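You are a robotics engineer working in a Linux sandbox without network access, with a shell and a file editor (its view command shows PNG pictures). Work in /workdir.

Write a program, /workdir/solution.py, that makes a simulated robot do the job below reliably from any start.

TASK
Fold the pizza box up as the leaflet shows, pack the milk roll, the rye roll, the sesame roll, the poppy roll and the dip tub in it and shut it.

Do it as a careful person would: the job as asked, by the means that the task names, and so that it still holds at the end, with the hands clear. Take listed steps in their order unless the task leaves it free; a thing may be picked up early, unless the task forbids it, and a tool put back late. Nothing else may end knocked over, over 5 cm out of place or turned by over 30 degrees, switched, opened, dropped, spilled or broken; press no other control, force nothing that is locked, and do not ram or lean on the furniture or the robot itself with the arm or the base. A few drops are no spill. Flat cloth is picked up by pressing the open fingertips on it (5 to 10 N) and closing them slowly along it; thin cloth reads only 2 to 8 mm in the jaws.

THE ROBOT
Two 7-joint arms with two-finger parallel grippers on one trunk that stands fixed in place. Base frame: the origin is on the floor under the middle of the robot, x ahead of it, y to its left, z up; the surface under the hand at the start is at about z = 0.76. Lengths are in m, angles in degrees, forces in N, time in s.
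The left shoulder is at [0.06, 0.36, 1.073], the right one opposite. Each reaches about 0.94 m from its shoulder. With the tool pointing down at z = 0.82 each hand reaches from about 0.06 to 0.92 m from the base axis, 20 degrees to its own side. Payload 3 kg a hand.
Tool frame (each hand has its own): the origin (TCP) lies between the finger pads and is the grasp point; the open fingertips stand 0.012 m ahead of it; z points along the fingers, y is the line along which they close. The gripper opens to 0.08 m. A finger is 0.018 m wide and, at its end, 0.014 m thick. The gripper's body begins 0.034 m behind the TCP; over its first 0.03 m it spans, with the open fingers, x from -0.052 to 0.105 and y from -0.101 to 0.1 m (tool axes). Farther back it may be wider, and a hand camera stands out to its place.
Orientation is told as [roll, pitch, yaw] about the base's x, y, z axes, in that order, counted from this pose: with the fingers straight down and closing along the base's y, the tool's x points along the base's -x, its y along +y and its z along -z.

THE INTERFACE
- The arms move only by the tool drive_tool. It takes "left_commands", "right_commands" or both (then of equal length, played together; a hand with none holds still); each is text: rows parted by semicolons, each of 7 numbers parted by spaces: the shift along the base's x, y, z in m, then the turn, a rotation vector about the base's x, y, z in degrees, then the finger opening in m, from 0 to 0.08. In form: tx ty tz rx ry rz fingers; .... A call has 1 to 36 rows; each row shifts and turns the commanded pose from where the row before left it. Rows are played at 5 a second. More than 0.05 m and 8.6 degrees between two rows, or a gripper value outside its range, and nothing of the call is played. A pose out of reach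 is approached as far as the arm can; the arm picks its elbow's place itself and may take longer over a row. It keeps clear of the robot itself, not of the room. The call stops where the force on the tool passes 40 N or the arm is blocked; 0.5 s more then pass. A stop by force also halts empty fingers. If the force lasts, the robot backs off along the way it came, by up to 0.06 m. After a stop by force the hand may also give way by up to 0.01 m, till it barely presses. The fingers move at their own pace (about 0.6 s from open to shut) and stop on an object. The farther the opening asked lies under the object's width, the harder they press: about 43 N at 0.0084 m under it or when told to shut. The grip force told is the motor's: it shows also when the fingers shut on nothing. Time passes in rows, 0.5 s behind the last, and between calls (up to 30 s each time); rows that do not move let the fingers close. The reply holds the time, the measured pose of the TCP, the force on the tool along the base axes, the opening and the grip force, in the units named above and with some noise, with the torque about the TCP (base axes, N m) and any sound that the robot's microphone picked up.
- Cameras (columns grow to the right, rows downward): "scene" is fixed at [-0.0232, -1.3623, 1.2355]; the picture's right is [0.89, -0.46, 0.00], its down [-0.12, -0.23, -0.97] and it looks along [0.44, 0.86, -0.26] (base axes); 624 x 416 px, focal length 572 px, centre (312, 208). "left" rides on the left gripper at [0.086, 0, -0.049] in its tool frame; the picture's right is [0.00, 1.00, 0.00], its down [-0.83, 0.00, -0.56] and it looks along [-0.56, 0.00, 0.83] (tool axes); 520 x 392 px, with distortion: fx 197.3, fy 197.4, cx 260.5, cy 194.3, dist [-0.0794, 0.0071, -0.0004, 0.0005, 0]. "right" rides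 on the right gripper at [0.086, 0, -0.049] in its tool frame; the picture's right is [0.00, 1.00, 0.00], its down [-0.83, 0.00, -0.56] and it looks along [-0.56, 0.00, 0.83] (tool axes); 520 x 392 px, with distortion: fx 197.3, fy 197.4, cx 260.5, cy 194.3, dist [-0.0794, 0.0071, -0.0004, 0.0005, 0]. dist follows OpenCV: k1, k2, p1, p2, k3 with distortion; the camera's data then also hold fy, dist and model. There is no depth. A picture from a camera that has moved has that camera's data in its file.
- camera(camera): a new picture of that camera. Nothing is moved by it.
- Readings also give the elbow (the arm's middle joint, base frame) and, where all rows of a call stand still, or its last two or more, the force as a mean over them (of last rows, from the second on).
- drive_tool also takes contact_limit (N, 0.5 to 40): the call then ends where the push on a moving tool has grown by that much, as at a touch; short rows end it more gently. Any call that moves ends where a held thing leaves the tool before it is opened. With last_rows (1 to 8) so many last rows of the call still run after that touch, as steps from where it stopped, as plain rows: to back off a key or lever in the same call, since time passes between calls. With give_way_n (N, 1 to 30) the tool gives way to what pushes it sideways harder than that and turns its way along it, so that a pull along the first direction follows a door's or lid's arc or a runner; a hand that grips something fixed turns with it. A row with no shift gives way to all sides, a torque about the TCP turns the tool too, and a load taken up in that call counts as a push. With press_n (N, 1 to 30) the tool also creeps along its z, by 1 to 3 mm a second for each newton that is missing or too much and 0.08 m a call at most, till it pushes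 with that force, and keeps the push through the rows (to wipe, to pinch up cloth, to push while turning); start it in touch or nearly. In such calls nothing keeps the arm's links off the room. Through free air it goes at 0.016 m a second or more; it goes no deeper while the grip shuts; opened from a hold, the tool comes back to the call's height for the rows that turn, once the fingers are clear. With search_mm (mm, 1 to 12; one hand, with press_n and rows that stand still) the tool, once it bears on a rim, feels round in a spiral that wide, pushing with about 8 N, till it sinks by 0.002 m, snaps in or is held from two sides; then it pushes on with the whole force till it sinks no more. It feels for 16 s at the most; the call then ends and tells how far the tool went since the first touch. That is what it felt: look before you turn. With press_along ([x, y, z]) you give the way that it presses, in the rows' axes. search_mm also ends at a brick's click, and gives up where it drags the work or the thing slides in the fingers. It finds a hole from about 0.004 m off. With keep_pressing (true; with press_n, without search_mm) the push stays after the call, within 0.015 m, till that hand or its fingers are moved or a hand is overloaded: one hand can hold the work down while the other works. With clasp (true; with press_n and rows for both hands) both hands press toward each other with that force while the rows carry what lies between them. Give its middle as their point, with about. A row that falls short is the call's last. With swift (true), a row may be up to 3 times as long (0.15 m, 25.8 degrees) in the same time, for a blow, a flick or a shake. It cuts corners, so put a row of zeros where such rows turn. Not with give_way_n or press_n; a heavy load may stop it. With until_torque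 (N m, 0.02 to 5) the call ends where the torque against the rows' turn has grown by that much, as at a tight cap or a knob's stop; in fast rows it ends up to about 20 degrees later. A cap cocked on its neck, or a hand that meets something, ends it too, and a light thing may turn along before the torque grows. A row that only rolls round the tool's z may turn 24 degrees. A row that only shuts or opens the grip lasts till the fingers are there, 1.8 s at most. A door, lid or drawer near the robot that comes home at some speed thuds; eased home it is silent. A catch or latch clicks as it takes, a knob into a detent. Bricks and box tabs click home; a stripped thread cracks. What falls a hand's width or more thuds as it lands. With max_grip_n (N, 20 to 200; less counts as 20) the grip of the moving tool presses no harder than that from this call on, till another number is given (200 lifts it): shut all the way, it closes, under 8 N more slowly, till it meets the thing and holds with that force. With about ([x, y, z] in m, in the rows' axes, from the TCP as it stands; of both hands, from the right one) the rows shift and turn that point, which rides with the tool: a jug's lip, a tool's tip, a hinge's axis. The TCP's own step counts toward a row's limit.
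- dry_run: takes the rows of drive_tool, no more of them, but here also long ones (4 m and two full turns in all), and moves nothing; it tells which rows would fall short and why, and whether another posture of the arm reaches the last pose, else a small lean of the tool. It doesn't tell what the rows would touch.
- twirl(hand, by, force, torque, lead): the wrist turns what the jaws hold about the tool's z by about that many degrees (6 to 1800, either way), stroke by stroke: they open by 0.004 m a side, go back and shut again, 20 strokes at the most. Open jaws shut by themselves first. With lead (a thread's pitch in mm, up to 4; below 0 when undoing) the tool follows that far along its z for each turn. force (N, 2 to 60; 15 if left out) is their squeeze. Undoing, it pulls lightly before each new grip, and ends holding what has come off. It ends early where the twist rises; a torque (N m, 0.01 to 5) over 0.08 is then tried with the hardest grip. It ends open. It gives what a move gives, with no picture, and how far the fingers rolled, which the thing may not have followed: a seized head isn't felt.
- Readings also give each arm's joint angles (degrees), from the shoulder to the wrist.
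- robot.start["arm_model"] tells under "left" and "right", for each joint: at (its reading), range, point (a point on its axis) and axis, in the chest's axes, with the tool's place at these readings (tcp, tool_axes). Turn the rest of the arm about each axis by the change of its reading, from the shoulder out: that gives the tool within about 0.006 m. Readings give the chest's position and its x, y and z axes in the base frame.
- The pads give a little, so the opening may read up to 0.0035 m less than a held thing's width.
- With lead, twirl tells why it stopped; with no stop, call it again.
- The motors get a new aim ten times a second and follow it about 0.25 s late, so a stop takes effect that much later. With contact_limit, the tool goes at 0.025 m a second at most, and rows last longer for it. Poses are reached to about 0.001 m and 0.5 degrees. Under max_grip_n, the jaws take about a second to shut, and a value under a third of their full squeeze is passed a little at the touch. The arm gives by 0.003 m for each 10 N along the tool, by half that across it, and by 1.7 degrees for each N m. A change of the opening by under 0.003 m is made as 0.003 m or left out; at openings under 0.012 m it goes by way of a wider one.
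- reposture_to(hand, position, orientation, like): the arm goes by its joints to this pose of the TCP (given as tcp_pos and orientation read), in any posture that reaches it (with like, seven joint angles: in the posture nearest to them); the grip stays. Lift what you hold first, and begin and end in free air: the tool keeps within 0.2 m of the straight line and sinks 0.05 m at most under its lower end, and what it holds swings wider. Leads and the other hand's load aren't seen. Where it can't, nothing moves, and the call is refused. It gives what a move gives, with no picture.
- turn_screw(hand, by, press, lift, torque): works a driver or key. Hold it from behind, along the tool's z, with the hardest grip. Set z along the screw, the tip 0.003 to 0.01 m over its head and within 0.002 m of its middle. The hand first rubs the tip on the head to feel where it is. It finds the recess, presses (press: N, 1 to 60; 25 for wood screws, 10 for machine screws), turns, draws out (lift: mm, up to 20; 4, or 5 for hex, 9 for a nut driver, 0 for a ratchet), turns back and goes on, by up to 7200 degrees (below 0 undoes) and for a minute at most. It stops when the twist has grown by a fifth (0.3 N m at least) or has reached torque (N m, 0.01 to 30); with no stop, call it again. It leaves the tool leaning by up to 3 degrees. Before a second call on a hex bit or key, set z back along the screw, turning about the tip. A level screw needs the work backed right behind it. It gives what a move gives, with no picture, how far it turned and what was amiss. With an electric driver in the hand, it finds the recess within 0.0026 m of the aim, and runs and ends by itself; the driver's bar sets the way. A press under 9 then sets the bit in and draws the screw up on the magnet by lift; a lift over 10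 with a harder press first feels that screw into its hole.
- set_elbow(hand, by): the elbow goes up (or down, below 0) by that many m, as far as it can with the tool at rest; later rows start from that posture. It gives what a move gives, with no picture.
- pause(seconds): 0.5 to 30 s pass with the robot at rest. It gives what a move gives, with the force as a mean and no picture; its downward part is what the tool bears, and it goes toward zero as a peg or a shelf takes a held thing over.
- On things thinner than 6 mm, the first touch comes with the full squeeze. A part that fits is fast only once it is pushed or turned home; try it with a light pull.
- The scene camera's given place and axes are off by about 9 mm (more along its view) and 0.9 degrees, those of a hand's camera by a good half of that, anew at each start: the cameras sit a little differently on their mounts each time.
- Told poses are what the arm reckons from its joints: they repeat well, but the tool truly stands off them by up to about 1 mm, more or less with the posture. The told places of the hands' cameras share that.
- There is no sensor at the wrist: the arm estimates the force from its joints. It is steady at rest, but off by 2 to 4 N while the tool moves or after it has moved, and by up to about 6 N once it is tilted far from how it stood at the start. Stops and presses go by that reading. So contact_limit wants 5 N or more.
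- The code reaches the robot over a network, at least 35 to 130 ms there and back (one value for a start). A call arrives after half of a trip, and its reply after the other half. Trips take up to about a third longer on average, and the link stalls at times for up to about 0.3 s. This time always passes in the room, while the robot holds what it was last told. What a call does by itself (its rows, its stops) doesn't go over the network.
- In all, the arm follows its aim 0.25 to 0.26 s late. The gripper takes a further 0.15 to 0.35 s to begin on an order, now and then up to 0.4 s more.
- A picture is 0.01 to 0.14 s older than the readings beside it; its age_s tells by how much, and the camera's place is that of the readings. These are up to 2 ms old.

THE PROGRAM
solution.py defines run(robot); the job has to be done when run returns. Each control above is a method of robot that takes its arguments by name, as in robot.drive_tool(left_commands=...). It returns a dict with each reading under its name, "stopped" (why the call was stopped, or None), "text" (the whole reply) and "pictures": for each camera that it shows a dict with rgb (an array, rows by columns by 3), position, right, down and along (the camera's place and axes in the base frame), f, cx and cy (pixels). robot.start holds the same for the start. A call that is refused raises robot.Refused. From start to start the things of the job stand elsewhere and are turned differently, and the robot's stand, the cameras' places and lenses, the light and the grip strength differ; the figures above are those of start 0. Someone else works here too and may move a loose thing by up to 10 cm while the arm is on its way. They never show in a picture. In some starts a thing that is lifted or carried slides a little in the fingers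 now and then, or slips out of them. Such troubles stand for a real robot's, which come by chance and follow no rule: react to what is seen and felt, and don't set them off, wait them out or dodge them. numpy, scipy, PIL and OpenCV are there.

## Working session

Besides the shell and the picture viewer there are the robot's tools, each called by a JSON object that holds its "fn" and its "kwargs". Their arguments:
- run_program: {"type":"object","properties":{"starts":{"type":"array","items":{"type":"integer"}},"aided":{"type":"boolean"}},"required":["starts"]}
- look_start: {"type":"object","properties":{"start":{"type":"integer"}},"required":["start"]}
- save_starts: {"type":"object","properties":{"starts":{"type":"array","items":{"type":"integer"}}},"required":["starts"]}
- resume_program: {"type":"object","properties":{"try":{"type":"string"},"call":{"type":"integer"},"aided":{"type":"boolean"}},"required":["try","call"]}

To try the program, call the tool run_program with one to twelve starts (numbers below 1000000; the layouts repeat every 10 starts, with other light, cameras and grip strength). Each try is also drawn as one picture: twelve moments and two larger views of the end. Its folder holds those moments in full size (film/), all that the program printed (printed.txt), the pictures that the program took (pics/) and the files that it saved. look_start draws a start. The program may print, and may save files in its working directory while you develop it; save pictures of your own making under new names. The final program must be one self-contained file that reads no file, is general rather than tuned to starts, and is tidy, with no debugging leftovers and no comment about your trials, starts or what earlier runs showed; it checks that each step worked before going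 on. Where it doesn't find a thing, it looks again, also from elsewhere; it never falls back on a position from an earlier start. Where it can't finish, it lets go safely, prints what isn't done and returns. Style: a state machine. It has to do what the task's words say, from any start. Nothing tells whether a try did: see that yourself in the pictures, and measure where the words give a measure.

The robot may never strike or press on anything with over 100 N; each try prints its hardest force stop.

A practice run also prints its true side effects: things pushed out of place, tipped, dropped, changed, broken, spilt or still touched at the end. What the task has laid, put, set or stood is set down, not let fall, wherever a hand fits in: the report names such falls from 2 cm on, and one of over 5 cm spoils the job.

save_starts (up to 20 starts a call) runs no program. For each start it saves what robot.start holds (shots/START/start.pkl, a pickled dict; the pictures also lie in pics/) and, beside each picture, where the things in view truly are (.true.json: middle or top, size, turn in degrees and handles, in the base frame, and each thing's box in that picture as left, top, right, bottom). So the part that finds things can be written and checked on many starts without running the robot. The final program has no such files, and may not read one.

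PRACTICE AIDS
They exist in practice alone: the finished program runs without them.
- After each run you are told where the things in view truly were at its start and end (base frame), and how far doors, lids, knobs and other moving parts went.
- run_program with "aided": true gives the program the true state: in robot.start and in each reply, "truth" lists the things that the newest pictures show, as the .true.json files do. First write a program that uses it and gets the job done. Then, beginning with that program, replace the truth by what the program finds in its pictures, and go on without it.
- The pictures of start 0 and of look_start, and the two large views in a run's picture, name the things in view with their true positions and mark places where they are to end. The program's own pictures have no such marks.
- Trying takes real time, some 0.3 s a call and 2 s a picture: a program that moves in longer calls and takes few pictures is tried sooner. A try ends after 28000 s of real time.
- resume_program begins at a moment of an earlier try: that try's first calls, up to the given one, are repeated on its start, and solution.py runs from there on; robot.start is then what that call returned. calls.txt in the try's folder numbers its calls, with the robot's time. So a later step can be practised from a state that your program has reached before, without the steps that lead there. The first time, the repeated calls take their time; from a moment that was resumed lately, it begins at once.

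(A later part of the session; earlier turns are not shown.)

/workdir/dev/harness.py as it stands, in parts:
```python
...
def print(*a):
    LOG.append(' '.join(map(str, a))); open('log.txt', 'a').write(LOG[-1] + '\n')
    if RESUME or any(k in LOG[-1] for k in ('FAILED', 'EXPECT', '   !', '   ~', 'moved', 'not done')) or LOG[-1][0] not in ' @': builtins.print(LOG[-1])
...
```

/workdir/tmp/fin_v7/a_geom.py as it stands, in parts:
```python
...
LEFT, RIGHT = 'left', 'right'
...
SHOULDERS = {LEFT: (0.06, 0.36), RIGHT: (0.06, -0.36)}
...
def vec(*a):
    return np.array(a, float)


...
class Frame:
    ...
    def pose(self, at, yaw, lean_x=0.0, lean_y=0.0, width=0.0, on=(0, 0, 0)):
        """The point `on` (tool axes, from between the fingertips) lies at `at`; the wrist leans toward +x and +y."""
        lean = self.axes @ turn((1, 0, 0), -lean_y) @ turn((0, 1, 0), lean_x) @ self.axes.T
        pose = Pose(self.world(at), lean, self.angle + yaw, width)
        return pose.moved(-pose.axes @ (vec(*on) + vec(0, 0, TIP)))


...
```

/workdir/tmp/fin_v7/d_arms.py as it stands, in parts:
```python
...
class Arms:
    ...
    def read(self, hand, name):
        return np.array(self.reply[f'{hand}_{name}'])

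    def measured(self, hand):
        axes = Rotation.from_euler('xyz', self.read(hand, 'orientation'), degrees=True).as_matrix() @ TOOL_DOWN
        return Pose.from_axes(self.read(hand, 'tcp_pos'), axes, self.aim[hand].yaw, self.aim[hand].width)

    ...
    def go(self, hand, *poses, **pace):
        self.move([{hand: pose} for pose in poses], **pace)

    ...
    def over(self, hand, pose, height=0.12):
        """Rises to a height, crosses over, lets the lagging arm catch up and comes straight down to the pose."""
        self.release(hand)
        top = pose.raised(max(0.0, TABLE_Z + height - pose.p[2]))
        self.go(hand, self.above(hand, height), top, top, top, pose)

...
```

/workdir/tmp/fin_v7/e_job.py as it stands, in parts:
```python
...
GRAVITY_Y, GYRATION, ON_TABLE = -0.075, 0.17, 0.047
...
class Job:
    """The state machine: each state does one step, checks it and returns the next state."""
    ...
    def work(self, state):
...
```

```bash
cd /workdir && cat fin/e_job.py
```

```text
# ---------------------------------------------------------------- the job

SIDE_OF = {LEFT: NEAR, RIGHT: FAR}

# The flat blank: its centre of gravity and radius of gyration, and how far its middle stays from the table's edge.
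GRAVITY_Y, GYRATION, ON_TABLE = -0.075, 0.17, 0.047
# How far from its shoulder the right hand can push the blank, and how far from the left one the box may stand to be packed.
PUSH_REACH, PACK_REACH = 0.82, 0.733
# Where along a wing it is worked on.
WING_AT = 0.14
# Finger openings: astride the lid's hinge, round a good on the table, and round one in the box.
ASTRIDE, JAWS, JAWS_IN_BOX = 0.05, 0.068, 0.058
# Half the width of a roll or the tub.
GOOD_RADIUS = 0.026
# The openings tried on a good: the steps are fine, for the jaws may overshoot and dent a roll that is already squeezed.
GRIPS = np.arange(0.0505, 0.042, -0.0016)
# How high the fingertips stand over what a good lies on: below a roll's widest part.
GRIP_HEIGHT = 0.0075
# How far the table is free beyond its edge: the leaflet stands behind the goods.
GOODS_DEPTH = 0.332
# The squeeze (N) from which the fingers count as holding a good.
FELT = 0.65
# The angles at which the back wall and a wing rest after a first creasing, and that of the lid while its flap is pushed in.
LID_REST, WING_REST, AJAR = 23.5, 44, 68
# The goods' places in the box (x, y, the hand's yaw): a pinwheel that leaves room for the fingers, the wings and the flap.
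SPOTS = ((-0.054, -0.031, 0), (0.028, -0.057, 90), (0.054, 0.027, 0), (-0.029, 0.052, 90), (0, -0.002, -20))

# Arm postures (joint angles).
ELBOWS_OUT = {LEFT: (-19, 33, 66, 121, -40, 51, -20), RIGHT: (-107, 45, 98, 149, -57, 56, -55)}
UNDER_RIM = (50, 10, -10, 145, -85, 35, -90)
LEANING_OUT = (-35, 55, 45, 95, -45, 85, 35)
AT_FLAT_WING = (22, 5, 20, 145, 120, 47, -65)
AT_WING = {LEFT: (20, -10, 20, 145, 60, 47, -40), RIGHT: (-20, 15, -20, 148, 60, 98, -32)}

# After trouble a state is tried again, or else the state named here; each at most so often.
AFTER_TROUBLE = {'start_far_side': 'place_blank', 'lock_tabs': 'inner_wall', 'flap': 'turn_back', 'wings': 'turn_back',
                 'square_wings': 'turn_back', 'grasp': 'find_good', 'tuck_flap': 'raise_lid', 'press_lid': 'raise_lid'}
MOST_TRIES = {'place_blank': 12, 'lock_tabs': 6, 'turn_back': 8, 'find_good': 8, 'grasp': 12, 'stow': 6, 'tuck_flap': 6}


class Job:
    """The state machine: each state does one step, checks it and returns the next state."""

    def __init__(self, robot):
        self.robot, self.arms = robot, Arms(robot)
        self.mounts = {hand: np.zeros(6) for hand in HANDS}
        self.box, self.bends, self.creases = None, {}, []
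        self.edge, self.goods_y = 0.0, None
        self.goods, self.packed = {}, []
        self.good, self.in_hand, self.set_at = None, False, np.zeros(3)
        self.locked = self.folded = False

    def work(self, state):
        tries, troubled = Counter(), False
        while state:
            name = state.__name__
            tries[name, self.good] += 1
            if tries[name, self.good] > MOST_TRIES.get(name, 4):
                return self.give_up()
            try:
                if troubled:
                    self.recover()
                state, troubled = state(), False
            except (Failed, self.robot.Refused) as trouble:
                print(f'{name}: {trouble}')
                state, troubled = getattr(self, AFTER_TROUBLE.get(name, name)), True

    def recover(self):
        """Frees both hands and looks how things stand."""
        self.arms.withdraw(keep=[LEFT] if self.in_hand else [])
        if self.edge:
            self.look(*([RIGHT] if self.in_hand or not self.mounts[LEFT].any() else HANDS))

    def give_up(self):
        try:
            if self.in_hand:
                self.set_down(self.goods[self.good])
            self.arms.withdraw()
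        except (Failed, self.robot.Refused) as trouble:
            print(f'letting go: {trouble}')
        undone = [] if self.folded else ['folding the box']
        undone += [f'packing the {name}' for name in GOODS if name not in self.packed]
        print('Not done:', ', '.join(undone + ['shutting the box']))

    # ------------------------------------------------------------ looking

    def view(self, hand):
        picture = self.robot.camera(camera=hand)['pictures'][hand]
        return View(hand, picture, robot_spheres(self.arms.reply), self.mounts[hand], self.edge)

    def view_from(self, hand, pose):
        self.arms.go(hand, pose, pose)
        return self.view(hand)

    def calibrate(self, hand, views):
        """Fits a camera's mount to the flat blank."""
        self.box = fit_box(views, self.box, self.bends, calibrate=[hand])[0]
        if not agrees(views, self.box, self.bends, 0.65):
            self.mounts[hand][:] = 0
            raise Failed('the views of the blank do not agree')

    def locate(self, views):
        """Measures the box's place and the creases in work; searches farther if it is not where it was left."""
        box, bends = measure_box(views, self.box, self.bends, self.creases)
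        if not agrees(views, box, bends, 0.7):
            found = fit_box(views, search_box(views, self.box, self.bends, 0.12, 24), self.bends)[0]
            box, bends = measure_box(views, found, self.bends, self.creases)
            if not agrees(views, box, bends, 0.6):
                raise Failed('the box does not look as it should')
        self.box, self.bends = box, bends

    def look(self, *hands):
        """These hands rise on both sides of the box and look at it."""
        focus, height = (-0.1, 0.2) if self.locked else (-0.01, 0.15)
        arms, (x, y, _) = self.arms, self.box.world((0, focus, 0))
        posts = {hand: BASE.pose((x, y - 0.15 * side, height), 90 * side, width=0.08) for hand, side in SIDE_OF.items()}
        for hand in hands:
            arms.release(hand)
        with suppress(OutOfReach):
            arms.move([{hand: arms.above(hand, height - 0.02) for hand in hands}, {hand: posts[hand] for hand in hands}])
        for hand in hands:
            with suppress(self.robot.Refused):
                arms.repose(hand, posts[hand], ELBOWS_OUT[hand])
        views = [self.view(hand) for hand in hands]
        self.locate(views)
        return views

    def bend(self, name):
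        return self.bends.get(name, 0.0)

    def expect(self, name, least, most=180):
        if not least <= self.bend(name) <= most:
            raise Failed(f'{name} stands at {self.bend(name):.0f} degrees')

    # ------------------------------------------------------------ the flat blank

    def survey(self):
        """Finds the blank and the table's edge, and calibrates the right camera on the blank."""
        arms = self.arms
        arms.go(LEFT, BASE.pose((0.46, 0.2, 0.34), 0, width=0.08))
        for y in (-0.22, -0.42, 0.0):
            views = [self.view_from(RIGHT, BASE.pose((0.5, y, 0.3), 0, width=0.08))]
            self.mounts[RIGHT][:] = 0
            self.box = fit_box(views, search_box(views, Frame(0.6, y, 0), {}, 0.3, 90), {}, calibrate=[RIGHT])[0]
            if agreement(views, self.box, {})[0] > 130:
                break
        else:
            raise Failed('the blank is not seen')
        for yaw, x, y in ((0, 0, -0.22), (0, 0, 0.04), (90, -0.03, -0.15), (180, -0.03, -0.22), (180, -0.03, 0.04)):
            views.append(self.view_from(RIGHT, self.box.pose((x, y, 0.18), yaw - self.box.angle, width=0.08)))
            if yaw == 90:
                arms.repose(RIGHT, arms.aim[RIGHT], ELBOWS_OUT[RIGHT])
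        self.calibrate(RIGHT, views)
        self.edge = find_table_edge(views, self.box)
        return self.survey_goods if self.edge else self.survey_table

    def survey_table(self):
        """Looks for the table's edge once more, from higher up and nearer to it."""
        posts = [BASE.pose((self.box.x - 0.08, self.box.y + y, 0.26), 180, width=0.08) for y in (0.0, -0.15)]
        self.edge = find_table_edge([self.view_from(RIGHT, post) for post in posts], self.box)
        if not self.edge:
            raise Failed("the table's edge is not seen")
        return self.survey_goods

    def survey_goods(self):
        """Finds out how near the goods lie, for the box has to stay clear of them."""
        for y, height in ((0.33, 0.25), (0.25, 0.2), (0.42, 0.2)):
            self.sight(BASE.pose((self.edge + 0.16, self.box.y + y, height), 0, width=0.08), 0.3)
            if len(self.goods) == len(GOODS):
                break
        if len(self.goods) < len(GOODS) - 1:
            raise Failed('the rolls and the tub are not seen')
        self.goods_y = min(good.y for good in self.goods.values())
        self.arms.go(LEFT, BASE.pose((0.46, 0.2, 0.34), 0, width=0.08))
        return self.place_blank

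    def place_blank(self):
        """Pushes the blank by its edges: till a corner is in reach, then square, then part way over the table's edge."""
        arms, box = self.arms, self.box
        way = box.x - self.edge - ON_TABLE
        if self.bend(('side', FAR)) >= 15:
            return self.near_side
        if way < 0.004 and abs(box.angle) < 2.5:
            return self.start_far_side

        def squaring(side):
            """The corner on this side whose push squares the blank, and the places that it goes through."""
            x, y = (0.143, 0.115) if side * box.angle < 0 else (0.133, -0.265)
            pivot = (0, GRAVITY_Y - GYRATION ** 2 / (y - GRAVITY_Y), 0)
            return side, (x, y), 0.0, [box.turned(angle, pivot) for angle in np.linspace(0, -box.angle, 8)]

        def sliding(goal):
            return FAR, (HALF_X + WALL, GRAVITY_Y), 0.08, [box, goal]

        side, (x, y), width, places = squaring(FAR)
        too_far = np.linalg.norm(box.world((x, y, 0))[:2] - SHOULDERS[RIGHT]) - PUSH_REACH
        if abs(box.angle) < 2 + 30 * way:
            side, (x, y), width, places = sliding(Frame(box.x - way, box.y - way * sin(box.angle / 2), 0))
        elif places[-1].x < self.edge + 0.6 * ON_TABLE:
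            side, (x, y), width, places = squaring(NEAR)
        elif too_far > 0:
            side, (x, y), width, places = sliding(Frame(*box.world((-1.2 * too_far - 0.01, 0, 0))[:2], box.angle))

        def at(place, gap=0.0, height=0.001):
            return place.pose((side * (x + gap), y, height), 180 if width else 160, lean_x=-22 if side == FAR else 4,
                              width=width, on=side * vec(-0.009, 0.0 if width else 0.014, 0))

        arms.over(RIGHT, at(box, 0.012, 0.012))
        arms.go(RIGHT, at(box, 0.012), step=0.003)
        arms.go(RIGHT, *[at(place) for place in places], at(places[-1], 0.008, 0.005), step=0.006)
        self.box = places[-1]
        arms.go(RIGHT, at(self.box, 0.008, 0.05))
        self.locate([self.view_from(RIGHT, self.box.pose((0.05, GRAVITY_Y, 0.18), 180, width=0.08))])
        return self.place_blank

    def start_far_side(self):
        """Pins the far side and tilts the rest of the blank up, so that the far side stands off the table."""
        arms, name = self.arms, ('side', FAR)
        if not self.mounts[LEFT].any():
            views = self.look(RIGHT)
            views += [self.view_from(LEFT, self.box.pose((x, y, 0.18), yaw, width=0.08))
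                      for yaw, x, y in ((0, 0.02, 0.1), (-90, 0, 0.1), (-180, 0.03, 0.1))]
            self.calibrate(LEFT, views)
        box, self.creases = self.box, [name, 'back wall']

        def under(angle, gap=0.0):
            along, down = vec(-cos(angle), 0, sin(angle)), vec(-sin(angle), 0, -cos(angle))
            rim = vec(HALF_X - gap, 0.075, CARD / 2) + (2 * HALF_X + WALL) * along + CARD / 2 * down
            lean = np.interp(angle, (0, 30), (35, 25))
            return box.pose(rim, -180 - lean / 4, lean_x=-lean, lean_y=15, on=(0.009, 0, -0.017))

        arms.over(LEFT, box.pose((-0.18, 0.08, 0.04), -180))
        arms.go(LEFT, under(0, 0.025))
        arms.hold(RIGHT, box.pose((HALF_X + 0.028, -0.035, CARD), 180, lean_x=8))
        arms.go(LEFT, under(0, 0.004), step=0.01)
        arms.go(LEFT, *[under(angle) for angle in (*np.linspace(0, 62, 16), *np.linspace(62, 30, 6))])
        arms.release(RIGHT)
        arms.go(RIGHT, arms.aim[RIGHT].moved(box.way(0.02, 0, 0.05)))
        arms.go(LEFT, *[under(angle) for angle in np.linspace(30, 0, 12)], under(0, 0.025),
                box.pose((-0.18, 0.08, 0.04), -180))
        self.box, self.bends[name] = Frame(*box.world((0.024, 0, 0))[:2], box.angle - 2.5), 24
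        self.look(*HANDS)
        self.expect(name, 15)
        return self.near_side

    # ------------------------------------------------------------ sides and ears

    def fold_side(self, side):
        """Pushes a side far over, so that it springs back to upright."""
        arms, box, name = self.arms, self.box, ('side', side)
        hand, start = LEFT if side == NEAR else RIGHT, min(self.bend(name), 80)

        def at(angle):
            panel = fold({name: angle})[name]
            lean = np.interp(angle, (90, 140), (-35, -25)) if side == NEAR else 20
            if side == FAR and angle < 90:
                tips = np.maximum(panel.at(WALL, 0.06) - vec(0, 0, 0.013), (-1, -1, 0.005))
                return against(box, panel, tips, 180, lean, way=(1, 0, 0))
            return against(box, panel, panel.at(np.interp(angle, (90, 140), (0.04, 0.047)), 0.06), side * 180, lean)

        arms.over(hand, box.pose((side * 0.18, -side * 0.07, 0.06), side * 180))
        arms.go(hand, at(start).moved(box.way(side * 0.02, 0, 0.005)))
        arms.go(hand, at(start).moved(box.way(side * 0.01, 0, 0)), step=0.01)
        arms.go(hand, *[at(angle) for angle in np.linspace(start, 146, 26)])
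        arms.press(hand, 29, box.way(-side * sin(20), 0, -cos(20)), limit=0.03)
        arms.go(hand, *[at(angle) for angle in np.linspace(146, 68, 10)])
        self.bends.update({name: 88, ('ear', side, FRONT): -28, ('ear', side, BACK): -28})

    def near_side(self):
        self.creases = SIDES + ['back wall']
        self.arms.hold(RIGHT, self.box.pose((0.005, -0.1, CARD), 180))
        self.fold_side(NEAR)
        self.arms.over(LEFT, self.box.pose((-0.1, 0.17, 0.13), -180))
        self.look(*HANDS)
        self.expect(('side', NEAR), 80)
        return self.far_side

    def far_side(self):
        self.arms.hold(LEFT, self.box.pose((-0.005, 0.1, CARD), 0))
        self.fold_side(FAR)
        self.creases, self.bends['back wall'] = SIDES, 0.0
        self.look(RIGHT)
        self.expect(('side', FAR), 80)
        return self.back_ears

    def shift_blank(self, x):
        """Slides the blank by its far side to this x, and as near to the left arm as the goods allow."""
        arms, goal = self.arms, Frame(x, min(-0.15, self.goods_y - 0.27), 0)
        if np.linalg.norm(goal.origin - self.box.origin) < 0.005 and abs(self.box.angle) < 1.5:
            return
        self.stand_aside(LEFT)
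        grips = [place.pose((HALF_X, -0.03, 0.022), 90) for place in (self.box, goal)]
        arms.over(RIGHT, grips[0].opened(0.03))
        arms.wait(RIGHT, 0.0)
        arms.go(RIGHT, grips[0].raised(0.0005), grips[1].raised(0.0005), grips[1], step=0.015, swing=2)
        arms.wait(RIGHT, 0.03)
        self.box = goal
        self.look(*HANDS)

    def fold_ear(self, side, end):
        """Squeezes an ear onto its side like pliers, so that it springs back to square.

        The fingers begin low and rise, which lifts the ear over the edge of the flat panel beside it."""
        arms, box, hand = self.arms, self.box, LEFT if end == FRONT else RIGHT
        corner = vec(side * (HALF_X + 0.035 * cos(self.bends['side', side])), end * 0.093, 0)

        def at(angle, gap=0.0):
            reach, half = np.interp(angle, (0, 120), (0.038, 0.045)), angle / 2
            depth, height = reach * sin(half) - CARD / 2 * cos(half) - 0.009 - gap, np.interp(angle, (-8, 24), (0.013, 0.023))
            return box.pose(corner - vec(side * depth * cos(half), end * depth * sin(half), -height),
                            -end * (90 + side * (90 - half)), width=min(0.08, 2 * reach * cos(half) + CARD * sin(half)))

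        start = np.clip(self.bends['ear', side, end] - 4, -30, 70)
        arms.over(hand, at(start, 0.016).opened(0.08))
        arms.go(hand, at(start, 0.008), *[at(angle) for angle in np.linspace(start, 160, 26)], *[at(160)] * 3)
        arms.wait(hand, 0.08)
        arms.go(hand, *[at(angle, 0.004).opened(0.08) for angle in np.linspace(160, 75, 8)])
        self.bends['ear', side, end] = 87

    def fold_ears(self, end):
        names = [name for name in EARS if name[2] == end and self.bends[name] < 73]
        self.creases = SIDES + names
        for name in names:
            self.fold_ear(*name[1:])
        self.look(LEFT if end == FRONT else RIGHT)
        for name in names:
            self.expect(name, 73)
        self.creases = SIDES

    def back_ears(self):
        """The lid is pressed flat first, or an ear would catch on its edge."""
        self.shift_blank(max(self.box.x, 0.53))
        if self.bend(('side', NEAR)) < 78:
            return self.near_side
        self.arms.hold(LEFT, self.box.pose((-0.005, 0.1, CARD), 0))
        self.arms.hold(RIGHT, self.box.pose((0, -0.18, CARD), 90))
        self.fold_ears(BACK)
        return self.front_ears

    def front_ears(self):
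        self.shift_blank(self.edge + ON_TABLE)
        self.arms.hold(RIGHT, self.box.pose((0, -0.16, CARD), 90))
        self.fold_ears(FRONT)
        return self.square_sides

    def square_sides(self):
        """Nudges both sides upright, so that the ears lie where the inner wall will close over them."""
        arms, box = self.arms, self.box
        if RIGHT not in arms.holds:
            arms.hold(RIGHT, box.pose((0, -0.16, CARD), 90))
        for side in (NEAR, FAR):
            outside, inside, clear = (box.pose((side * (HALF_X + CARD / 2 + 0.009 + gap), 0.06, 0.04), -180)
                                      for gap in (0.016, -0.003, 0.006))
            arms.over(LEFT, outside)
            arms.go(LEFT, inside, clear, step=0.004)
            self.bends['side', side] = 90
        self.look(*HANDS)
        for name in SIDES:
            self.expect(name, 84, 96)
        return self.front_wall

    # ------------------------------------------------------------ the front wall

    def front_wall(self):
        """Lifts the front wall by the overhanging edge of the inner wall."""
        self.creases = ['front wall']
        if self.bend('front wall') >= 20:
            return self.inner_wall
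        self.shift_blank(self.edge + ON_TABLE)
        arms, box = self.arms, self.box

        def at(angle, gap=0.0):
            panel = fold({'front wall': angle, 'wall top': 0.06 * angle, 'inner wall': 0.05 * angle})['inner wall']
            return against(box, panel, panel.at(0.02, -0.075), -180, lean_x=-38, gap=gap)

        outside = at(0, 0.005).moved(box.way(-0.025, 0, 0))
        arms.repose(LEFT, outside.raised(0.16), UNDER_RIM)
        arms.go(LEFT, outside)
        arms.hold(RIGHT, box.pose((0, -0.122, CARD), 180))
        arms.go(LEFT, at(0, 0.003), step=0.01)
        arms.go(LEFT, *[at(angle) for angle in (*np.linspace(0, 90, 20), *np.linspace(90, 28, 10))])
        arms.go(LEFT, at(28).moved(box.way(-0.04, 0, 0)))
        arms.go(LEFT, arms.above(LEFT, 0.19))
        self.bends['front wall'] = 36
        arms.repose(LEFT, box.pose((0, 0.2, 0.18), -90), ELBOWS_OUT[LEFT])
        arms.wait(LEFT, 0.08)
        self.locate([self.view(LEFT)])
        self.expect('front wall', 20)
        return self.inner_wall

    def inner_wall(self):
        """Raises the front wall, rolls its top over the ears and pinches the inner wall down.

        If the top is curled from an earlier attempt, the fingers take another way, so as not to catch it edge on."""
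        arms, box, width, start = self.arms, self.box, 0.04, self.bends['front wall']
        curled, sprung = self.bend('wall top') + self.bend('inner wall'), start < 75
        self.creases = ['front wall', 'wall top', 'inner wall']
        if sprung:
            arms.clicks = 0
        if RIGHT not in arms.holds:
            arms.hold(RIGHT, box.pose((0, -0.122, CARD), 180))

        def inner(wall, curl):
            return fold({'front wall': wall, 'wall top': 0.52 * curl, 'inner wall': 0.48 * curl})['inner wall']

        def behind(wall, curl, gap=0.0):
            panel, lean = inner(wall, curl), np.interp(wall + curl, (60, 120), (22, 0))
            corner = panel.at(0.0525) - vec(0, 0, np.interp(wall, (30, 90), (0.02, 0.009)))
            tips = corner - BASE.pose(corner, -180, lean_y=lean).axes[:, 1] * (width / 2 + 0.014)
            return against(box, panel, tips, -180, lean_y=lean, gap=gap, width=width, fingers=(1,), way=(0, 1, 0))

        def upon(wall, curl, u, back):
            return box.pose(inner(wall, curl).at(u, 0, -CARD / 2), -180, width=width, on=(0, width / 2 + back, 0))

        def round_curl(wall, lean, opening, gap=0.0):
            """One finger under the front wall, the other over the curled inner wall."""
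            tip = fold({'front wall': wall})['front wall'].at(0.04, 0, -CARD / 2) + vec(0, gap, 0)
            return box.pose(tip, -180, lean_y=lean, width=opening, on=(0, -opening / 2, 0))

        def jaws(opening, height, y=None):
            return box.pose((0, y or 0.099 - opening / 2, height), -180, width=opening)

        if sprung and curled < 15:
            arms.over(LEFT, behind(start, 0, 0.015), 0.16)
            arms.go(LEFT, *[behind(wall, 0.12 * (wall - start)) for wall in np.linspace(start, 90, 14)])
            arms.go(LEFT, behind(90, 14), behind(90, 22), *[upon(90, curl, 0.044, 0.014) for curl in np.linspace(30, 60, 6)],
                    *[upon(wall, curl, 0.044, 0.014) for wall, curl in np.linspace((90, 60), (88, 90), 6)],
                    *[upon(88, curl, 0.03, 0) for curl in np.linspace(90, 112, 5)])
        elif sprung and curled < 75:
            legs = [*np.linspace((start, curled), (68, 104), 16), *np.linspace((68, 104), (88, 104), 10)]
            arms.over(LEFT, upon(start, curled, 0.036, 0.036), 0.16)
            arms.go(LEFT, *[upon(*leg, 0.036, 0.014) for leg in legs])
        else:
            arms.over(LEFT, round_curl(start, 40, 0.08, 0.015), 0.16)
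            arms.go(LEFT, *[round_curl(wall, 40, 0.08) for wall in np.linspace(start, 86, 12)], *[round_curl(86, 40, 0.055)] * 4,
                    *[round_curl(86, *leg) for leg in np.linspace((40, 0.055), (0, width), 11)])
        arms.go(LEFT, upon(88, 112, 0.03, 0).raised(-0.022), *[jaws(0.033, 0.0285)] * 2, jaws(0.033, 0.016), step=0.003)
        # The pinch jolts the box, so the pinning hand eases off first.
        arms.go(RIGHT, arms.aim[RIGHT].raised(0.004))
        arms.go(LEFT, *[jaws(0.026, 0.016)] * 2, *[jaws(0.02, 0.016)] * 2,
                *[jaws(0, 0.016, y) for y in (0.09, 0.092, 0.093, 0.093)])
        return self.lock_tabs

    def lock_tabs(self):
        """Rocks the pinched wall and presses its top with the palm, till the tabs click into their slots."""
        arms, box = self.arms, self.box

        def rocked(lean, width=0.0):
            return box.pose((0, 0.093, 0.036), -180, lean_y=lean, width=width, on=(0, 0, -0.02))

        arms.wait(LEFT, 0.0)
        if not 0.005 < arms.read(LEFT, 'gripper_width') < 0.028:
            raise Failed('the fingers do not hold the doubled wall')
        if not arms.clicks:
            arms.go(LEFT, rocked(10), rocked(10), swing=3)
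        for lean in (5, 2, 0, -3, -6):
            if not arms.clicks:
                arms.go(LEFT, rocked(lean), swing=0.7)
        arms.go(LEFT, *[rocked(0, 0.016)] * 3)
        arms.go(LEFT, rocked(0, 0.016).raised(-0.005), step=0.003)
        arms.press(LEFT, 25)
        arms.go(LEFT, rocked(0, 0.016))
        if not arms.clicks:
            return self.lock_tabs
        self.bends.update({'front wall': 90, 'wall top': 88, 'inner wall': 92})
        self.creases = []
        if not agrees(self.look(*HANDS), self.box, self.bends, 0.3, ['front wall', 'wall top']):
            self.creases = ['front wall', 'wall top', 'inner wall']
            raise Failed('the front wall has sprung open')
        self.locked = True
        return self.back_wall
```

```bash
cd /workdir && cat fin/d_arms.py && sed -n 1,200p fin/a_geom.py
```

```text
# ---------------------------------------------------------------- moving

class Stopped(Failed):
    """A move was cut short."""


class OutOfReach(Stopped):
    """A hand came as near to its aim as the arm allows."""


class Arms:
    """Both arms, driven through absolute poses. `aim` follows the robot's commanded poses."""

    def __init__(self, robot):
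        self.robot, self.reply = robot, robot.start
        self.clicks = self.slips = 0
        self.aim = {hand: BASE.pose((0, 0, 0), 0, width=0.08) for hand in HANDS}
        self.holds, self.grips = set(), set()
        self.sync(*HANDS)

    def read(self, hand, name):
        return np.array(self.reply[f'{hand}_{name}'])

    def measured(self, hand):
        axes = Rotation.from_euler('xyz', self.read(hand, 'orientation'), degrees=True).as_matrix() @ TOOL_DOWN
        return Pose.from_axes(self.read(hand, 'tcp_pos'), axes, self.aim[hand].yaw, self.aim[hand].width)

    def sync(self, *hands):
        self.aim.update({hand: self.measured(hand) for hand in hands})

    def move(self, waypoints, step=0.04, swing=8.0):
        """Plays straight legs through the waypoints, each a dict of poses by hand."""
        hands = [hand for hand in HANDS if any(hand in waypoint for waypoint in waypoints)]
        path, here = [], self.aim
        for waypoint in waypoints:
            there = {**here, **{hand: pose.within_reach(hand) for hand, pose in waypoint.items()}}
            rows = max(here[hand].rows_to(there[hand], step, swing) for hand in hands)
            path += [{hand: here[hand].toward(there[hand], (i + 1) / rows) for hand in hands} for i in range(rows)]
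            here = there
        for first in range(0, len(path), 36):
            played = self.play(hands, path[first:first + 36])
            if self.reply['stopped']:
                return self.move(path[min(first + played, len(path) - 1):], step, swing)

    def play(self, hands, path):
        """One call. It may end early where a pinched thing leaves the fingers; any other stop raises."""
        commands = {}
        for hand in hands:
            poses = [self.aim[hand]] + [row[hand] for row in path]
            rows = [(*(b.p - a.p), *Rotation.from_matrix(b.axes @ a.axes.T).as_rotvec(degrees=True), b.width)
                    for a, b in zip(poses, poses[1:])]
            commands[hand + '_commands'] = '; '.join(' '.join(f'{value:.5f}' for value in row) for row in rows)
        self.reply = self.robot.drive_tool(**commands)
        self.clicks += 'click' in self.reply['text']
        stop = self.reply['stopped'] or ('out of reach' if 'out of reach' in self.reply['text'] else '')
        row = re.search(r'row (\d+)', stop)
        played = min(int(row[1]), len(path)) if row else len(path)
        self.aim.update(path[played - 1])
        if 'left the tool' in stop:
            self.slips += 1
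            self.sync(*hands)
        elif stop:
            self.sync(*(HANDS if 'passed its limit' in stop else hands))
            raise Stopped(stop.split(';')[0]) if self.reply['stopped'] else OutOfReach(stop)
        return played

    def go(self, hand, *poses, **pace):
        self.move([{hand: pose} for pose in poses], **pace)

    def wait(self, hand, width):
        """Stands still while the fingers go to this opening."""
        self.go(hand, *[self.aim[hand].opened(width)] * 4)

    def squeeze(self, hand):
        """The force between the fingers at rest, as a mean: single readings are noisy."""
        self.robot.pause(seconds=0.5)
        return np.mean([self.robot.pause(seconds=0.5)[hand + '_finger_force'] for _ in range(4)])

    def above(self, hand, height):
        return self.aim[hand].raised(max(0.0, TABLE_Z + height - self.aim[hand].p[2]))

    def over(self, hand, pose, height=0.12):
        """Rises to a height, crosses over, lets the lagging arm catch up and comes straight down to the pose."""
        self.release(hand)
        top = pose.raised(max(0.0, TABLE_Z + height - pose.p[2]))
        self.go(hand, self.above(hand, height), top, top, top, pose)

    def repose(self, hand, pose, like=None):
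        """Goes by the joints, to the posture nearest to `like` or else to the plain one with the elbow up."""
        pose = pose.within_reach(hand)
        if like is None:
            side, (x, y) = 1 if hand == LEFT else -1, pose.p[:2] - SHOULDERS[hand]
            bearing = -side * np.degrees(np.arctan2(y, x))
            like = (bearing - 15, 20, 15, 130, 0, 40, bearing + side * pose.yaw)
        orientation = Rotation.from_matrix(pose.axes @ TOOL_DOWN).as_euler('xyz', degrees=True)
        self.reply = self.robot.reposture_to(hand=hand, position=pose.p.tolist(), orientation=orientation.tolist(),
                                             like=[float(angle) for angle in like])
        self.aim[hand] = pose.opened(self.aim[hand].width)
        self.sync(hand)
        if self.reply['stopped']:
            raise Stopped(self.reply['stopped'].split(';')[0])

    def press(self, hand, force, way=(0, 0, -1), limit=0.012):
        """Creeps on till the hand pushes with about this force; the push stays."""
        for _ in range(8):
            missing = force + self.read(hand, 'contact_force') @ way
            if missing < 2 or limit <= 0:
                break
            depth = min(missing / 3500, 0.005)
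            self.go(hand, self.aim[hand].moved(depth * np.asarray(way)), step=0.003)
            limit -= depth

    def hold(self, hand, pose):
        """Pins the card to the table with the open fingertips."""
        self.over(hand, pose.opened(0.08).raised(0.012))
        self.holds.add(hand)
        self.go(hand, pose.opened(0.08).raised(-0.003), step=0.002)
        self.press(hand, 24)

    def release(self, hand):
        if hand in self.holds:
            self.holds.remove(hand)
            self.go(hand, self.aim[hand].raised(0.028), step=0.01)

    def pinch(self, hand, pose=None):
        """Shuts the fingers on card, here or on the way to a pose."""
        self.go(hand, *[(pose or self.aim[hand]).opened(0.0)] * 4)
        self.grips.add(hand)
        self.check_grip(hand)

    def check_grip(self, hand):
        if not 0.0015 < self.read(hand, 'gripper_width') < 0.008:
            raise Failed(f'the {hand} hand does not hold the card')

    def let_go(self, hand, width, back):
        """Opens the fingers and draws them back along themselves."""
        self.grips.discard(hand)
        pose = self.aim[hand].opened(width)
        self.go(hand, pose, pose, pose, pose.moved(-back * pose.axes[:, 2]))

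    def withdraw(self, keep=()):
        """Frees the hands from whatever they were at, a pinning hand last. The hands in `keep` do not open."""
        for hand in sorted(HANDS, key=self.holds.__contains__):
            self.holds.discard(hand)
            if self.aim[hand].p[2] < TABLE_Z + 0.19:
                width = self.aim[hand].width
                with suppress(OutOfReach):
                    self.let_go(hand, width if hand in keep else max(width, 0.068), 0.07)
                with suppress(OutOfReach):
                    self.go(hand, self.above(hand, 0.13))
"""Folds the pizza box, packs four rolls and the dip tub in it and shuts it."""
import re
from collections import Counter
from contextlib import suppress
from itertools import product

import cv2
import numpy as np
from scipy.optimize import least_squares, linear_sum_assignment
from scipy.spatial.transform import Rotation

LEFT, RIGHT = 'left', 'right'
HANDS = (LEFT, RIGHT)
TABLE_Z = 0.76
SHOULDERS = {LEFT: (0.06, 0.36), RIGHT: (0.06, -0.36)}
SHOULDER_Z = 1.073
# The wrist's centre lies so far behind the fingertips and off the hand's axis, and gets so far from the shoulder.
WRIST_BACK, WRIST_OFF, ARM_LENGTH = 0.219, 0.088, 0.712
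TIP = 0.012
TOOL_DOWN = np.diag([-1.0, 1.0, -1.0])


class Failed(Exception):
    """A step cannot be finished."""


# ---------------------------------------------------------------- geometry

def vec(*a):
    return np.array(a, float)


def sin(degrees):
    return np.sin(np.radians(degrees))


def cos(degrees):
    return np.cos(np.radians(degrees))


def unit(a):
    return a / np.maximum(np.linalg.norm(a, axis=-1, keepdims=True), 1e-12)


def turn(axis, degrees):
    return Rotation.from_rotvec(np.radians(degrees) * unit(vec(*axis))).as_matrix()


def wrap(degrees, near=0.0):
    return (degrees - near + 180) % 360 - 180 + near


class Pose:
    """A hand: its TCP, its lean from upright, its yaw (not wrapped) and its opening."""

    def __init__(self, p, lean, yaw, width):
        self.p, self.lean, self.yaw, self.width = vec(*p), lean, yaw, width
        self.axes = lean @ turn((0, 0, 1), yaw) @ TOOL_DOWN

    @staticmethod
    def from_axes(p, axes, near, width):
        back = -axes[:, 2]
        hinge = np.cross((0, 0, 1), back)
        lean = turn(hinge, np.degrees(np.arctan2(np.linalg.norm(hinge), back[2])))
        flat = lean.T @ axes @ TOOL_DOWN
        return Pose(p, lean, wrap(np.degrees(np.arctan2(flat[1, 0], flat[0, 0])), near), width)

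    def moved(self, shift):
        return Pose(self.p + shift, self.lean, self.yaw, self.width)

    def raised(self, dz):
        return self.moved(vec(0, 0, dz))

    def opened(self, width):
        return Pose(self.p, self.lean, self.yaw, width)

    def carried(self, start, goal):
        """This pose, if it rides along with a frame from `start` to `goal`."""
        swing = goal.axes @ start.axes.T
        return Pose(goal.world(start.local(self.p)), swing @ self.lean @ swing.T, self.yaw + goal.angle - start.angle, self.width)

    def within_reach(self, hand):
        """This pose, leaning about the fingertips toward the shoulder if the arm is too short for it otherwise."""
        tips = self.p + TIP * self.axes[:, 2]
        way = tips - vec(*SHOULDERS[hand], SHOULDER_Z)
        for angle in np.arange(0, 15.1, 0.5):
            swing = turn(np.cross(self.axes[:, 2], way), angle)
            fingers = swing @ self.axes[:, 2]
            if np.hypot(way @ fingers - WRIST_BACK, np.linalg.norm(np.cross(way, fingers)) - WRIST_OFF) < ARM_LENGTH:
                break
        return Pose(tips - TIP * fingers, swing @ self.lean, self.yaw, self.width)

    def rows_to(self, other, step, swing):
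        lean = np.degrees(Rotation.from_matrix(other.lean @ self.lean.T).magnitude())
        rows = max(np.linalg.norm(other.p - self.p) / step, (abs(other.yaw - self.yaw) + lean) / swing)
        return max(1, int(np.ceil(rows - 1e-6)))

    def toward(self, other, share):
        swing = Rotation.from_matrix(other.lean @ self.lean.T).as_rotvec()
        return Pose(self.p + share * (other.p - self.p), Rotation.from_rotvec(share * swing).as_matrix() @ self.lean,
                    self.yaw + share * (other.yaw - self.yaw), other.width)


class Frame:
    """A frame on the table. In the box's frame +y is the front and +x the side far from the robot at first."""

    def __init__(self, x, y, angle):
        self.x, self.y, self.angle = x, y, angle
        self.origin, self.axes = vec(x, y, TABLE_Z), turn((0, 0, 1), angle)

    def world(self, points):
        return self.origin + np.asarray(points, float) @ self.axes.T

    def local(self, points):
        return (np.asarray(points, float) - self.origin) @ self.axes

    def way(self, *direction):
        return self.axes @ vec(*direction)

    def toward(self, other, share):
        return Frame(*((1 - share) * vec(self.x, self.y, self.angle) + share * vec(other.x, other.y, other.angle)))

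    def turned(self, angle, about):
        pivot = self.world(about)
        return Frame(*(pivot + turn((0, 0, 1), angle) @ (self.origin - pivot))[:2], self.angle + angle)

    def pose(self, at, yaw, lean_x=0.0, lean_y=0.0, width=0.0, on=(0, 0, 0)):
        """The point `on` (tool axes, from between the fingertips) lies at `at`; the wrist leans toward +x and +y."""
        lean = self.axes @ turn((1, 0, 0), -lean_y) @ turn((0, 1, 0), lean_x) @ self.axes.T
        pose = Pose(self.world(at), lean, self.angle + yaw, width)
        return pose.moved(-pose.axes @ (vec(*on) + vec(0, 0, TIP)))


BASE = Frame(0.0, 0.0, 0.0)
```

```bash
cd /workdir && cat dev/harness.py && cat mk.py && head -80 runs/145*/log.txt 2>/dev/null; ls runs | tail -5
```

```text
# ================================================================ development harness
import pickle, base64, time, traceback
TRUE_NAMES = {'right side': ('side', NEAR), 'left side': ('side', FAR), 'right lid wing': ('wing', NEAR), 'left lid wing': ('wing', FAR), 'lid flap': 'flap',
              'right front ear': ('ear', NEAR, FRONT), 'right back ear': ('ear', NEAR, BACK), 'left front ear': ('ear', FAR, FRONT), 'left back ear': ('ear', FAR, BACK)}
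PIV = {'right side': (-.0915, 0), 'left side': (.0915, 0), 'front wall': (0, .0965), 'back wall': (0, -.0965)}
def short(k):
    return ''.join(w[0] for w in k.split()) if isinstance(k, str) and ' ' in k else k if isinstance(k, str) else k[0][0] + 'nf'[k[1] > 0] + ('BF'[k[2] > 0] if len(k) > 2 else '')
def true_box(T):
    T = {k.replace('pizza box ', ''): t for k, t in T.items()}
    bends = {TRUE_NAMES.get(k, k): t['now'] for k, t in T.items() if 'now' in t}
    t = T.get('pizza box')
    if not t: return None, bends
    th = wrap(t['yaw'] - 180)
    A = np.array([(0, 0)] + [PIV[k] for k in PIV if k in T], float); B = np.array([t['centre'][:2]] + [T[k]['pivot'][:2] for k in PIV if k in T]); a, c = A - A.mean(0), B - B.mean(0)
    if len(A) > 2: th = 0.4 * th + 0.6 * np.degrees(np.arctan2((a[:, 0] * c[:, 1] - a[:, 1] * c[:, 0]).sum(), (a * c).sum()))
    return Frame(*(B.mean(0) - turn((0, 0, 1), th)[:2, :2] @ A.mean(0)), th), bends
class Spy:
    def __init__(s, robot): s.r, s.T, s.n, s.start, s.Refused = robot, {}, CALL0, robot.start, robot.Refused; s.felt = []; s.hand = LEFT
    def __getattr__(s, name):
        def call(**kw):
            try: r = getattr(s.r, name)(**kw); s.n += 1
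            except s.Refused as e: print('   ! refused', s.n, s.job.state, name, kw.get('hand'), str(e)[:100], [s.job.arms.reply[h + '_joint angles'] for h in HANDS]); raise
            if name == 'camera': s.T.update({t['name']: t for t in r.get('truth', [])})
            else: s.T = {}
            if name == 'pause': s.felt.append('%.1f/%.1f' % (r[s.hand + '_gripper_width'] * 1000, r[s.hand + '_finger_force']))
            if r.get('stopped'): print('   -' if 'left the tool' in r['stopped'] and s.job.state in ('grasp', 'exp', 'inner_wall', 'square_wings') else '   !', s.n, s.job.state, r['stopped'][:90])
            for l in r['text'].split('\n'):
                if 'out of reach' in l: print('   !', s.n, l[:200])
                if l.startswith('heard') and 'click' not in l: print('   ~', s.n, l[:80])
            return r
        return call
_squeeze = Arms.squeeze
def squeeze(self, hand):
    self.robot.felt = []; self.robot.hand = hand; r = _squeeze(self, hand)
    print('   feel %.1f %.1f/%.1f' % (self.aim[hand].width * 1000, self.read(hand, 'gripper_width') * 1000, self.read(hand, 'finger_force')), *self.robot.felt, '= %.2f' % r); return r
Arms.squeeze = squeeze
class Dev(Job):
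    def view(self, hand):
        v = Job.view(self, hand)
        if SAVE and hand == LEFT and self.state in ('survey_goods', 'find_good', 'grasp', 'stow', 'tuck_flap'):
            pickle.dump({'view': (v.hand, v.picture, v.spheres, v.mount.copy()), 'true': {k: t for k, t in self.robot.T.items() if k in GOODS}, 'box': self.box and vars(self.box), 'edge': self.edge, 'state': self.state, 'good': self.good, 'packed': list(self.packed), 'hand': (self.arms.aim[LEFT].p, self.arms.aim[LEFT].yaw)}, open('goods%03d.pkl' % self.robot.n, 'wb'))
        return v
    def calibrate(self, hand, views): self.logged(lambda: Job.calibrate(self, hand, views), views, [], True)
    def locate(self, views): self.logged(lambda: Job.locate(self, views), views, self.creases)
    def logged(self, call, views, creases, calibrate=False):
        before = (self.box, dict(self.bends)); error = None
        try: call()
        except Failed as e: error = e
        F, bends = true_box(self.robot.T); ag = '%d/%d' % agreement(views, self.box, self.bends)
        if SAVE: pickle.dump({'views': [(v.hand, v.picture, v.spheres, v.mount.copy()) for v in views], 'before': (vars(before[0]), before[1]), 'creases': list(creases), 'true': F and vars(F), 'bends': bends, 'state': self.state}, open('look%03d.pkl' % self.robot.n, 'wb'))
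        if F:
            e = F.local(self.box.origin) * 1000
            print('   look %d (%.3f %.3f %.1f) err %.1f %.1f %.1f %s |' % (self.robot.n, F.x, F.y, F.angle, e[0], e[1], self.box.angle - F.angle, ag), ' '.join('%s %.0f/%s' % (short(k), self.bends.get(k, 0), '%.0f' % bends[k] if k in bends else '?') for k in creases))
            if CHEAT == 1 and not calibrate: self.box = F; self.bends.update(bends); error = None
        else: print('   look %d (%.3f %.3f %.1f) %s |' % (self.robot.n, self.box.x, self.box.y, self.box.angle, ag), ' '.join('%s %.0f' % (short(k), self.bends.get(k, 0)) for k in creases))
        if error: raise error
    def sight(self, pose, reach):
        old = dict(self.goods); R = Job.sight(self, pose, reach); found = self.goods[self.good] if R else None
        if self.state == 'stow':
            if R: print('   ! stayed behind', self.robot.n, self.good)
            return R
        t = self.robot.T.get(self.good); true = t and Good(*t['centre'][:2], t['yaw'], round(t['foot_top_z'][0] - TABLE_Z, 4))
        if true and self.good in old and self.state == 'grasp' and np.linalg.norm(true.origin - old[self.good].origin) > 0.02: print('   moved', self.good, np.round((true.origin - old[self.good].origin)[:2] * 1000), true.floor, 'hand z', round(self.arms.aim[LEFT].p[2] - 0.772, 3))
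        if true: print('   see', self.robot.n, self.good, found and '%s yaw %.0f floor %.3f/%.3f' % (np.round((found.origin - true.origin)[:2] * 1000), wrap(4 * (found.angle - true.angle)) / 4, found.floor, true.floor), 'lies %s tilt %.0f' % (np.round((self.box.local(true.origin)[:2] - SPOTS[GOODS.index(self.good)][:2]) * 1000), t['tilt']) if abs(self.box.local(true.origin)[1]) < .09 else '')
        else: print('   see', self.robot.n, self.good, bool(found), len(self.goods))
        return R
    def peek(self, tag, cameras=('scene', LEFT)):
        if not VERBOSE: return
        if self.state == 'stow':
            self.view(LEFT); t = self.robot.T.get(self.good); a = self.arms.aim[LEFT]
            return print('   peek', self.robot.n, tag, t and np.round(a.axes.T @ (t['centre'] - a.p) * 1000), t and t['tilt'], self.arms.read(LEFT, 'gripper_width'), self.arms.read(LEFT, 'finger_force'))
        for c in cameras: self.robot.camera(camera=c)
        F, b = true_box(self.robot.T); print('   peek', self.robot.n, tag, F and np.round(self.box.local(F.origin)[:2] * 1000), F and round(F.angle - self.box.angle, 1), ' '.join('%s %.0f' % (short(k), b[k]) for k in (['back wall', 'lid', 'flap'] + WINGS if self.locked else self.creases) if k in b), np.round(self.arms.read(LEFT, 'contact_force')), np.round(self.arms.read(RIGHT, 'contact_force')), [float(self.arms.read(h, 'finger_force')) for h in HANDS])
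    def step(self, state):
        self.state = state.__name__
        pickle.dump({'state': self.state, 'job': {k: v for k, v in vars(self).items() if k not in ('robot', 'arms', 'box', 'goods')}, 'goods': {k: (g.x, g.y, g.angle, g.floor) for k, g in self.goods.items()}, 'grips': self.arms.grips, 'box': self.box and (self.box.x, self.box.y, self.box.angle),
                     'aim': {h: (p.p, p.lean, p.yaw, p.width) for h, p in self.arms.aim.items()}, 'holds': self.arms.holds, 'reply': {k: v for k, v in self.arms.reply.items() if k not in ('pictures', 'truth')}}, open('state%03d.pkl' % self.robot.n, 'wb'))
        print('@%d %s' % (self.robot.n, self.state))
        if self.state == STOP: return None
        try: return state(self)
        except Failed as e:
            if RETRY: raise
            print('   FAILED', e); return None
STATES = 'survey survey_table survey_goods place_blank start_far_side near_side far_side back_ears front_ears square_sides front_wall inner_wall lock_tabs back_wall flap wings square_wings turn_back find_good grasp stow raise_lid tuck_flap press_lid'.split()
def _wrap(name):
    def state(self): return self.step(getattr(Job, name))
    state.__name__ = name; setattr(Dev, name, state)
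for _name in STATES: _wrap(_name)
import builtins
LOG = []
def print(*a):
    LOG.append(' '.join(map(str, a))); open('log.txt', 'a').write(LOG[-1] + '\n')
    if RESUME or any(k in LOG[-1] for k in ('FAILED', 'EXPECT', '   !', '   ~', 'moved', 'not done')) or LOG[-1][0] not in ' @': builtins.print(LOG[-1])
def run(robot):
    spy = Spy(robot)
    if RESUME:
        S = pickle.loads(base64.b64decode(RESUME)); spy.start = S['reply']; job = Dev(spy); vars(job).update(S['job']); job.box = S['box'] and Frame(*S['box'])
        job.arms.aim = {h: Pose(*p) for h, p in S['aim'].items()}; job.arms.holds = S['holds']; job.arms.grips = S.get('grips', set()); job.goods = {k: Good(*g) for k, g in S.get('goods', {}).items()}; state = getattr(job, S['state'])
    else: job = Dev(spy); state = job.survey
    spy.job = job
    if TRACE:
        play = job.arms.play
        def traced(hands, path):
            done = 0
            if len(path) < 12: return play(hands, path)
            for i in range(0, len(path), TRACE):
                done += play(hands, path[i:i + TRACE])
                if job.arms.reply['stopped']: break
                job.peek('%s %d/%d w %.4f %.4f' % (''.join(h[0] for h in hands), done, len(path), *[job.arms.read(h, 'gripper_width') for h in HANDS]), ('scene', hands[0]))
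            return done
        job.arms.play = traced
    if 'exp' in globals(): job.state = 'exp'; return exp(job)
    job.work(state)
"""mk.py [final] [RESUME=run@call] [STOP=state] [CHEAT=1] [SAVE=1] [VERBOSE=0] [RETRY=1]"""
import sys, glob, base64, subprocess
src = ''.join(open(f).read() for f in sorted(glob.glob('/workdir/fin/*.py')))
if 'final' not in sys.argv:
    o = dict(RESUME='', STOP='', CHEAT='0', SAVE='1', VERBOSE='1', RETRY='0', TRACE='0', EXP=''); o.update(a.split('=') for a in sys.argv[1:]); call = 0; blob = ''
    if o['RESUME']:
        run, call = o['RESUME'].split('@'); call = int(call)
        f = glob.glob('/workdir/runs/%s*/**/state%03d.pkl' % (run, call), recursive=True)[0]; blob = base64.b64encode(open(f, 'rb').read()).decode(); print('resume', f)
    src += '\n\nRESUME = %r\nCALL0 = %d\nSTOP = %r\n' % (blob, call, o['STOP']) + ''.join('%s = %s\n' % (k, o[k]) for k in ('CHEAT', 'SAVE', 'VERBOSE', 'RETRY', 'TRACE')) + open('/workdir/dev/harness.py').read()
if 'final' not in sys.argv and o['EXP']: src += open('/workdir/tmp/%s.py' % o['EXP']).read()
open('/workdir/solution.py', 'w').write(src)
subprocess.run([sys.executable, '-c', 'import solution'], cwd='/workdir')
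@0 survey
   look 14 (0.549 -0.220 23.1) err 0.2 1.0 0.2 1114/1148 | 
@14 survey_goods
   see 16 None False 5
@17 once
   ~ 20 low aim 154.4 meas 154.4 [-0.7  1.   0.1] F [ 1.4  0.5 -1.2] 23.1 [ 37. -61.]
   ~ 23 low aim 120.6 meas 120.0 [-0.5  0.3 -0.5] F [-0.6 -1.9 -0.1] 23.1 [ 118. -189.]
   ~ 26 low aim 103.9 meas 104.0 [ 0.1 -0.1  0.1] F [-0.9 -1.2  0.4] 23.1 [ 158. -253.]
   ~ 29 low aim 12.0 meas 11.8 [-0.   0.5 -0.1] F [ 0.9 -0.8  0.4] 23.1 [ 158. -253.]
   ~ 32 low aim 1.0 meas 1.3 [-0.2  0.8  0.4] F [-0.8 -0.2  0.8] 23.1 [ 158. -253.]
   ~ 35 low aim 1.0 meas 0.9 [-0.1  0.1  0. ] F [ 0.1  1.2 -1.5] 23.1 [ 136. -257.]
   ~ 38 low aim 1.0 meas 1.4 [0.5 0.2 0.4] F [ 2.1 -1.  -0.2] 23.1 [ 117. -265.]
   ~ 41 low aim 1.0 meas 0.6 [ 0.5  0.8 -0.4] F [ 0.7 -0.8  0. ] 23.1 [  97. -271.]
   ~ 44 low aim 1.0 meas 0.9 [ 0.5  0.1 -0.1] F [1.3 1.1 0.3] 23.1 [  76. -276.]
   ~ 47 low aim 1.0 meas 1.3 [0.7 0.2 0.3] F [ 1.7  0.2 -1.4] 23.1 [  56. -280.]
   ~ 50 low aim 1.0 meas 1.0 [0.4 0.7 0. ] F [ 0.2 -1.2  0.4] 23.1 [  35. -282.]
   ~ 53 low aim 1.0 meas 0.9 [0.4 0.7 0. ] F [ 2.  -1.9  0.6] 23.1 [  14. -284.]
   ~ 56 low aim 5.0 meas 4.4 [ 0.1  0.4 -0.5] F [-0.4 -0.5 -1.4] 23.1 [  11. -287.]
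   look 59 (0.549 -0.220 23.1) err 0.4 3.1 0.6 185/191 | 
@59 once
143_start5112
143_start5114
144_start5102
144_start5112
145_start5102
```

```bash
cd /workdir && cat > tmp/x68.py <<'EOF'


def exp(job):
    """Finds the height at which the pushing fingers touch the table."""
    arms = job.arms
    def probe(self):
        box = self.box
        for width, y in ((0.0, -0.265 if box.angle > 0 else 0.115), (0.08, GRAVITY_Y)):
            at = lambda h: box.pose((0.17, y, h), 180 if width else 160, lean_x=-22, width=width, on=vec(-0.009, 0.0 if width else 0.014, 0))
            if np.linalg.norm(at(0).p[:2] - SHOULDERS[RIGHT]) > 0.85: continue
            arms.over(RIGHT, at(0.012))
            arms.go(RIGHT, at(0.003), step=0.003)
            out = []
            for h in (0.002, 0.001, 0, -0.001, -0.002, -0.003, -0.004):
                arms.go(RIGHT, at(h), at(h), at(h), at(h))
                out.append('%.0f: %.1f/%.1f' % (1000 * h, arms.read(RIGHT, 'contact_force')[2], 1000 * (arms.measured(RIGHT).p[2] - at(0).p[2])))
            print('   ~', width, ' '.join(out))
            arms.go(RIGHT, at(0.05))
    Job.place_blank = probe
    job.work(job.survey)
EOF
python mk.py EXP=x68 SAVE=0 VERBOSE=0
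```

```text
(no output)
```

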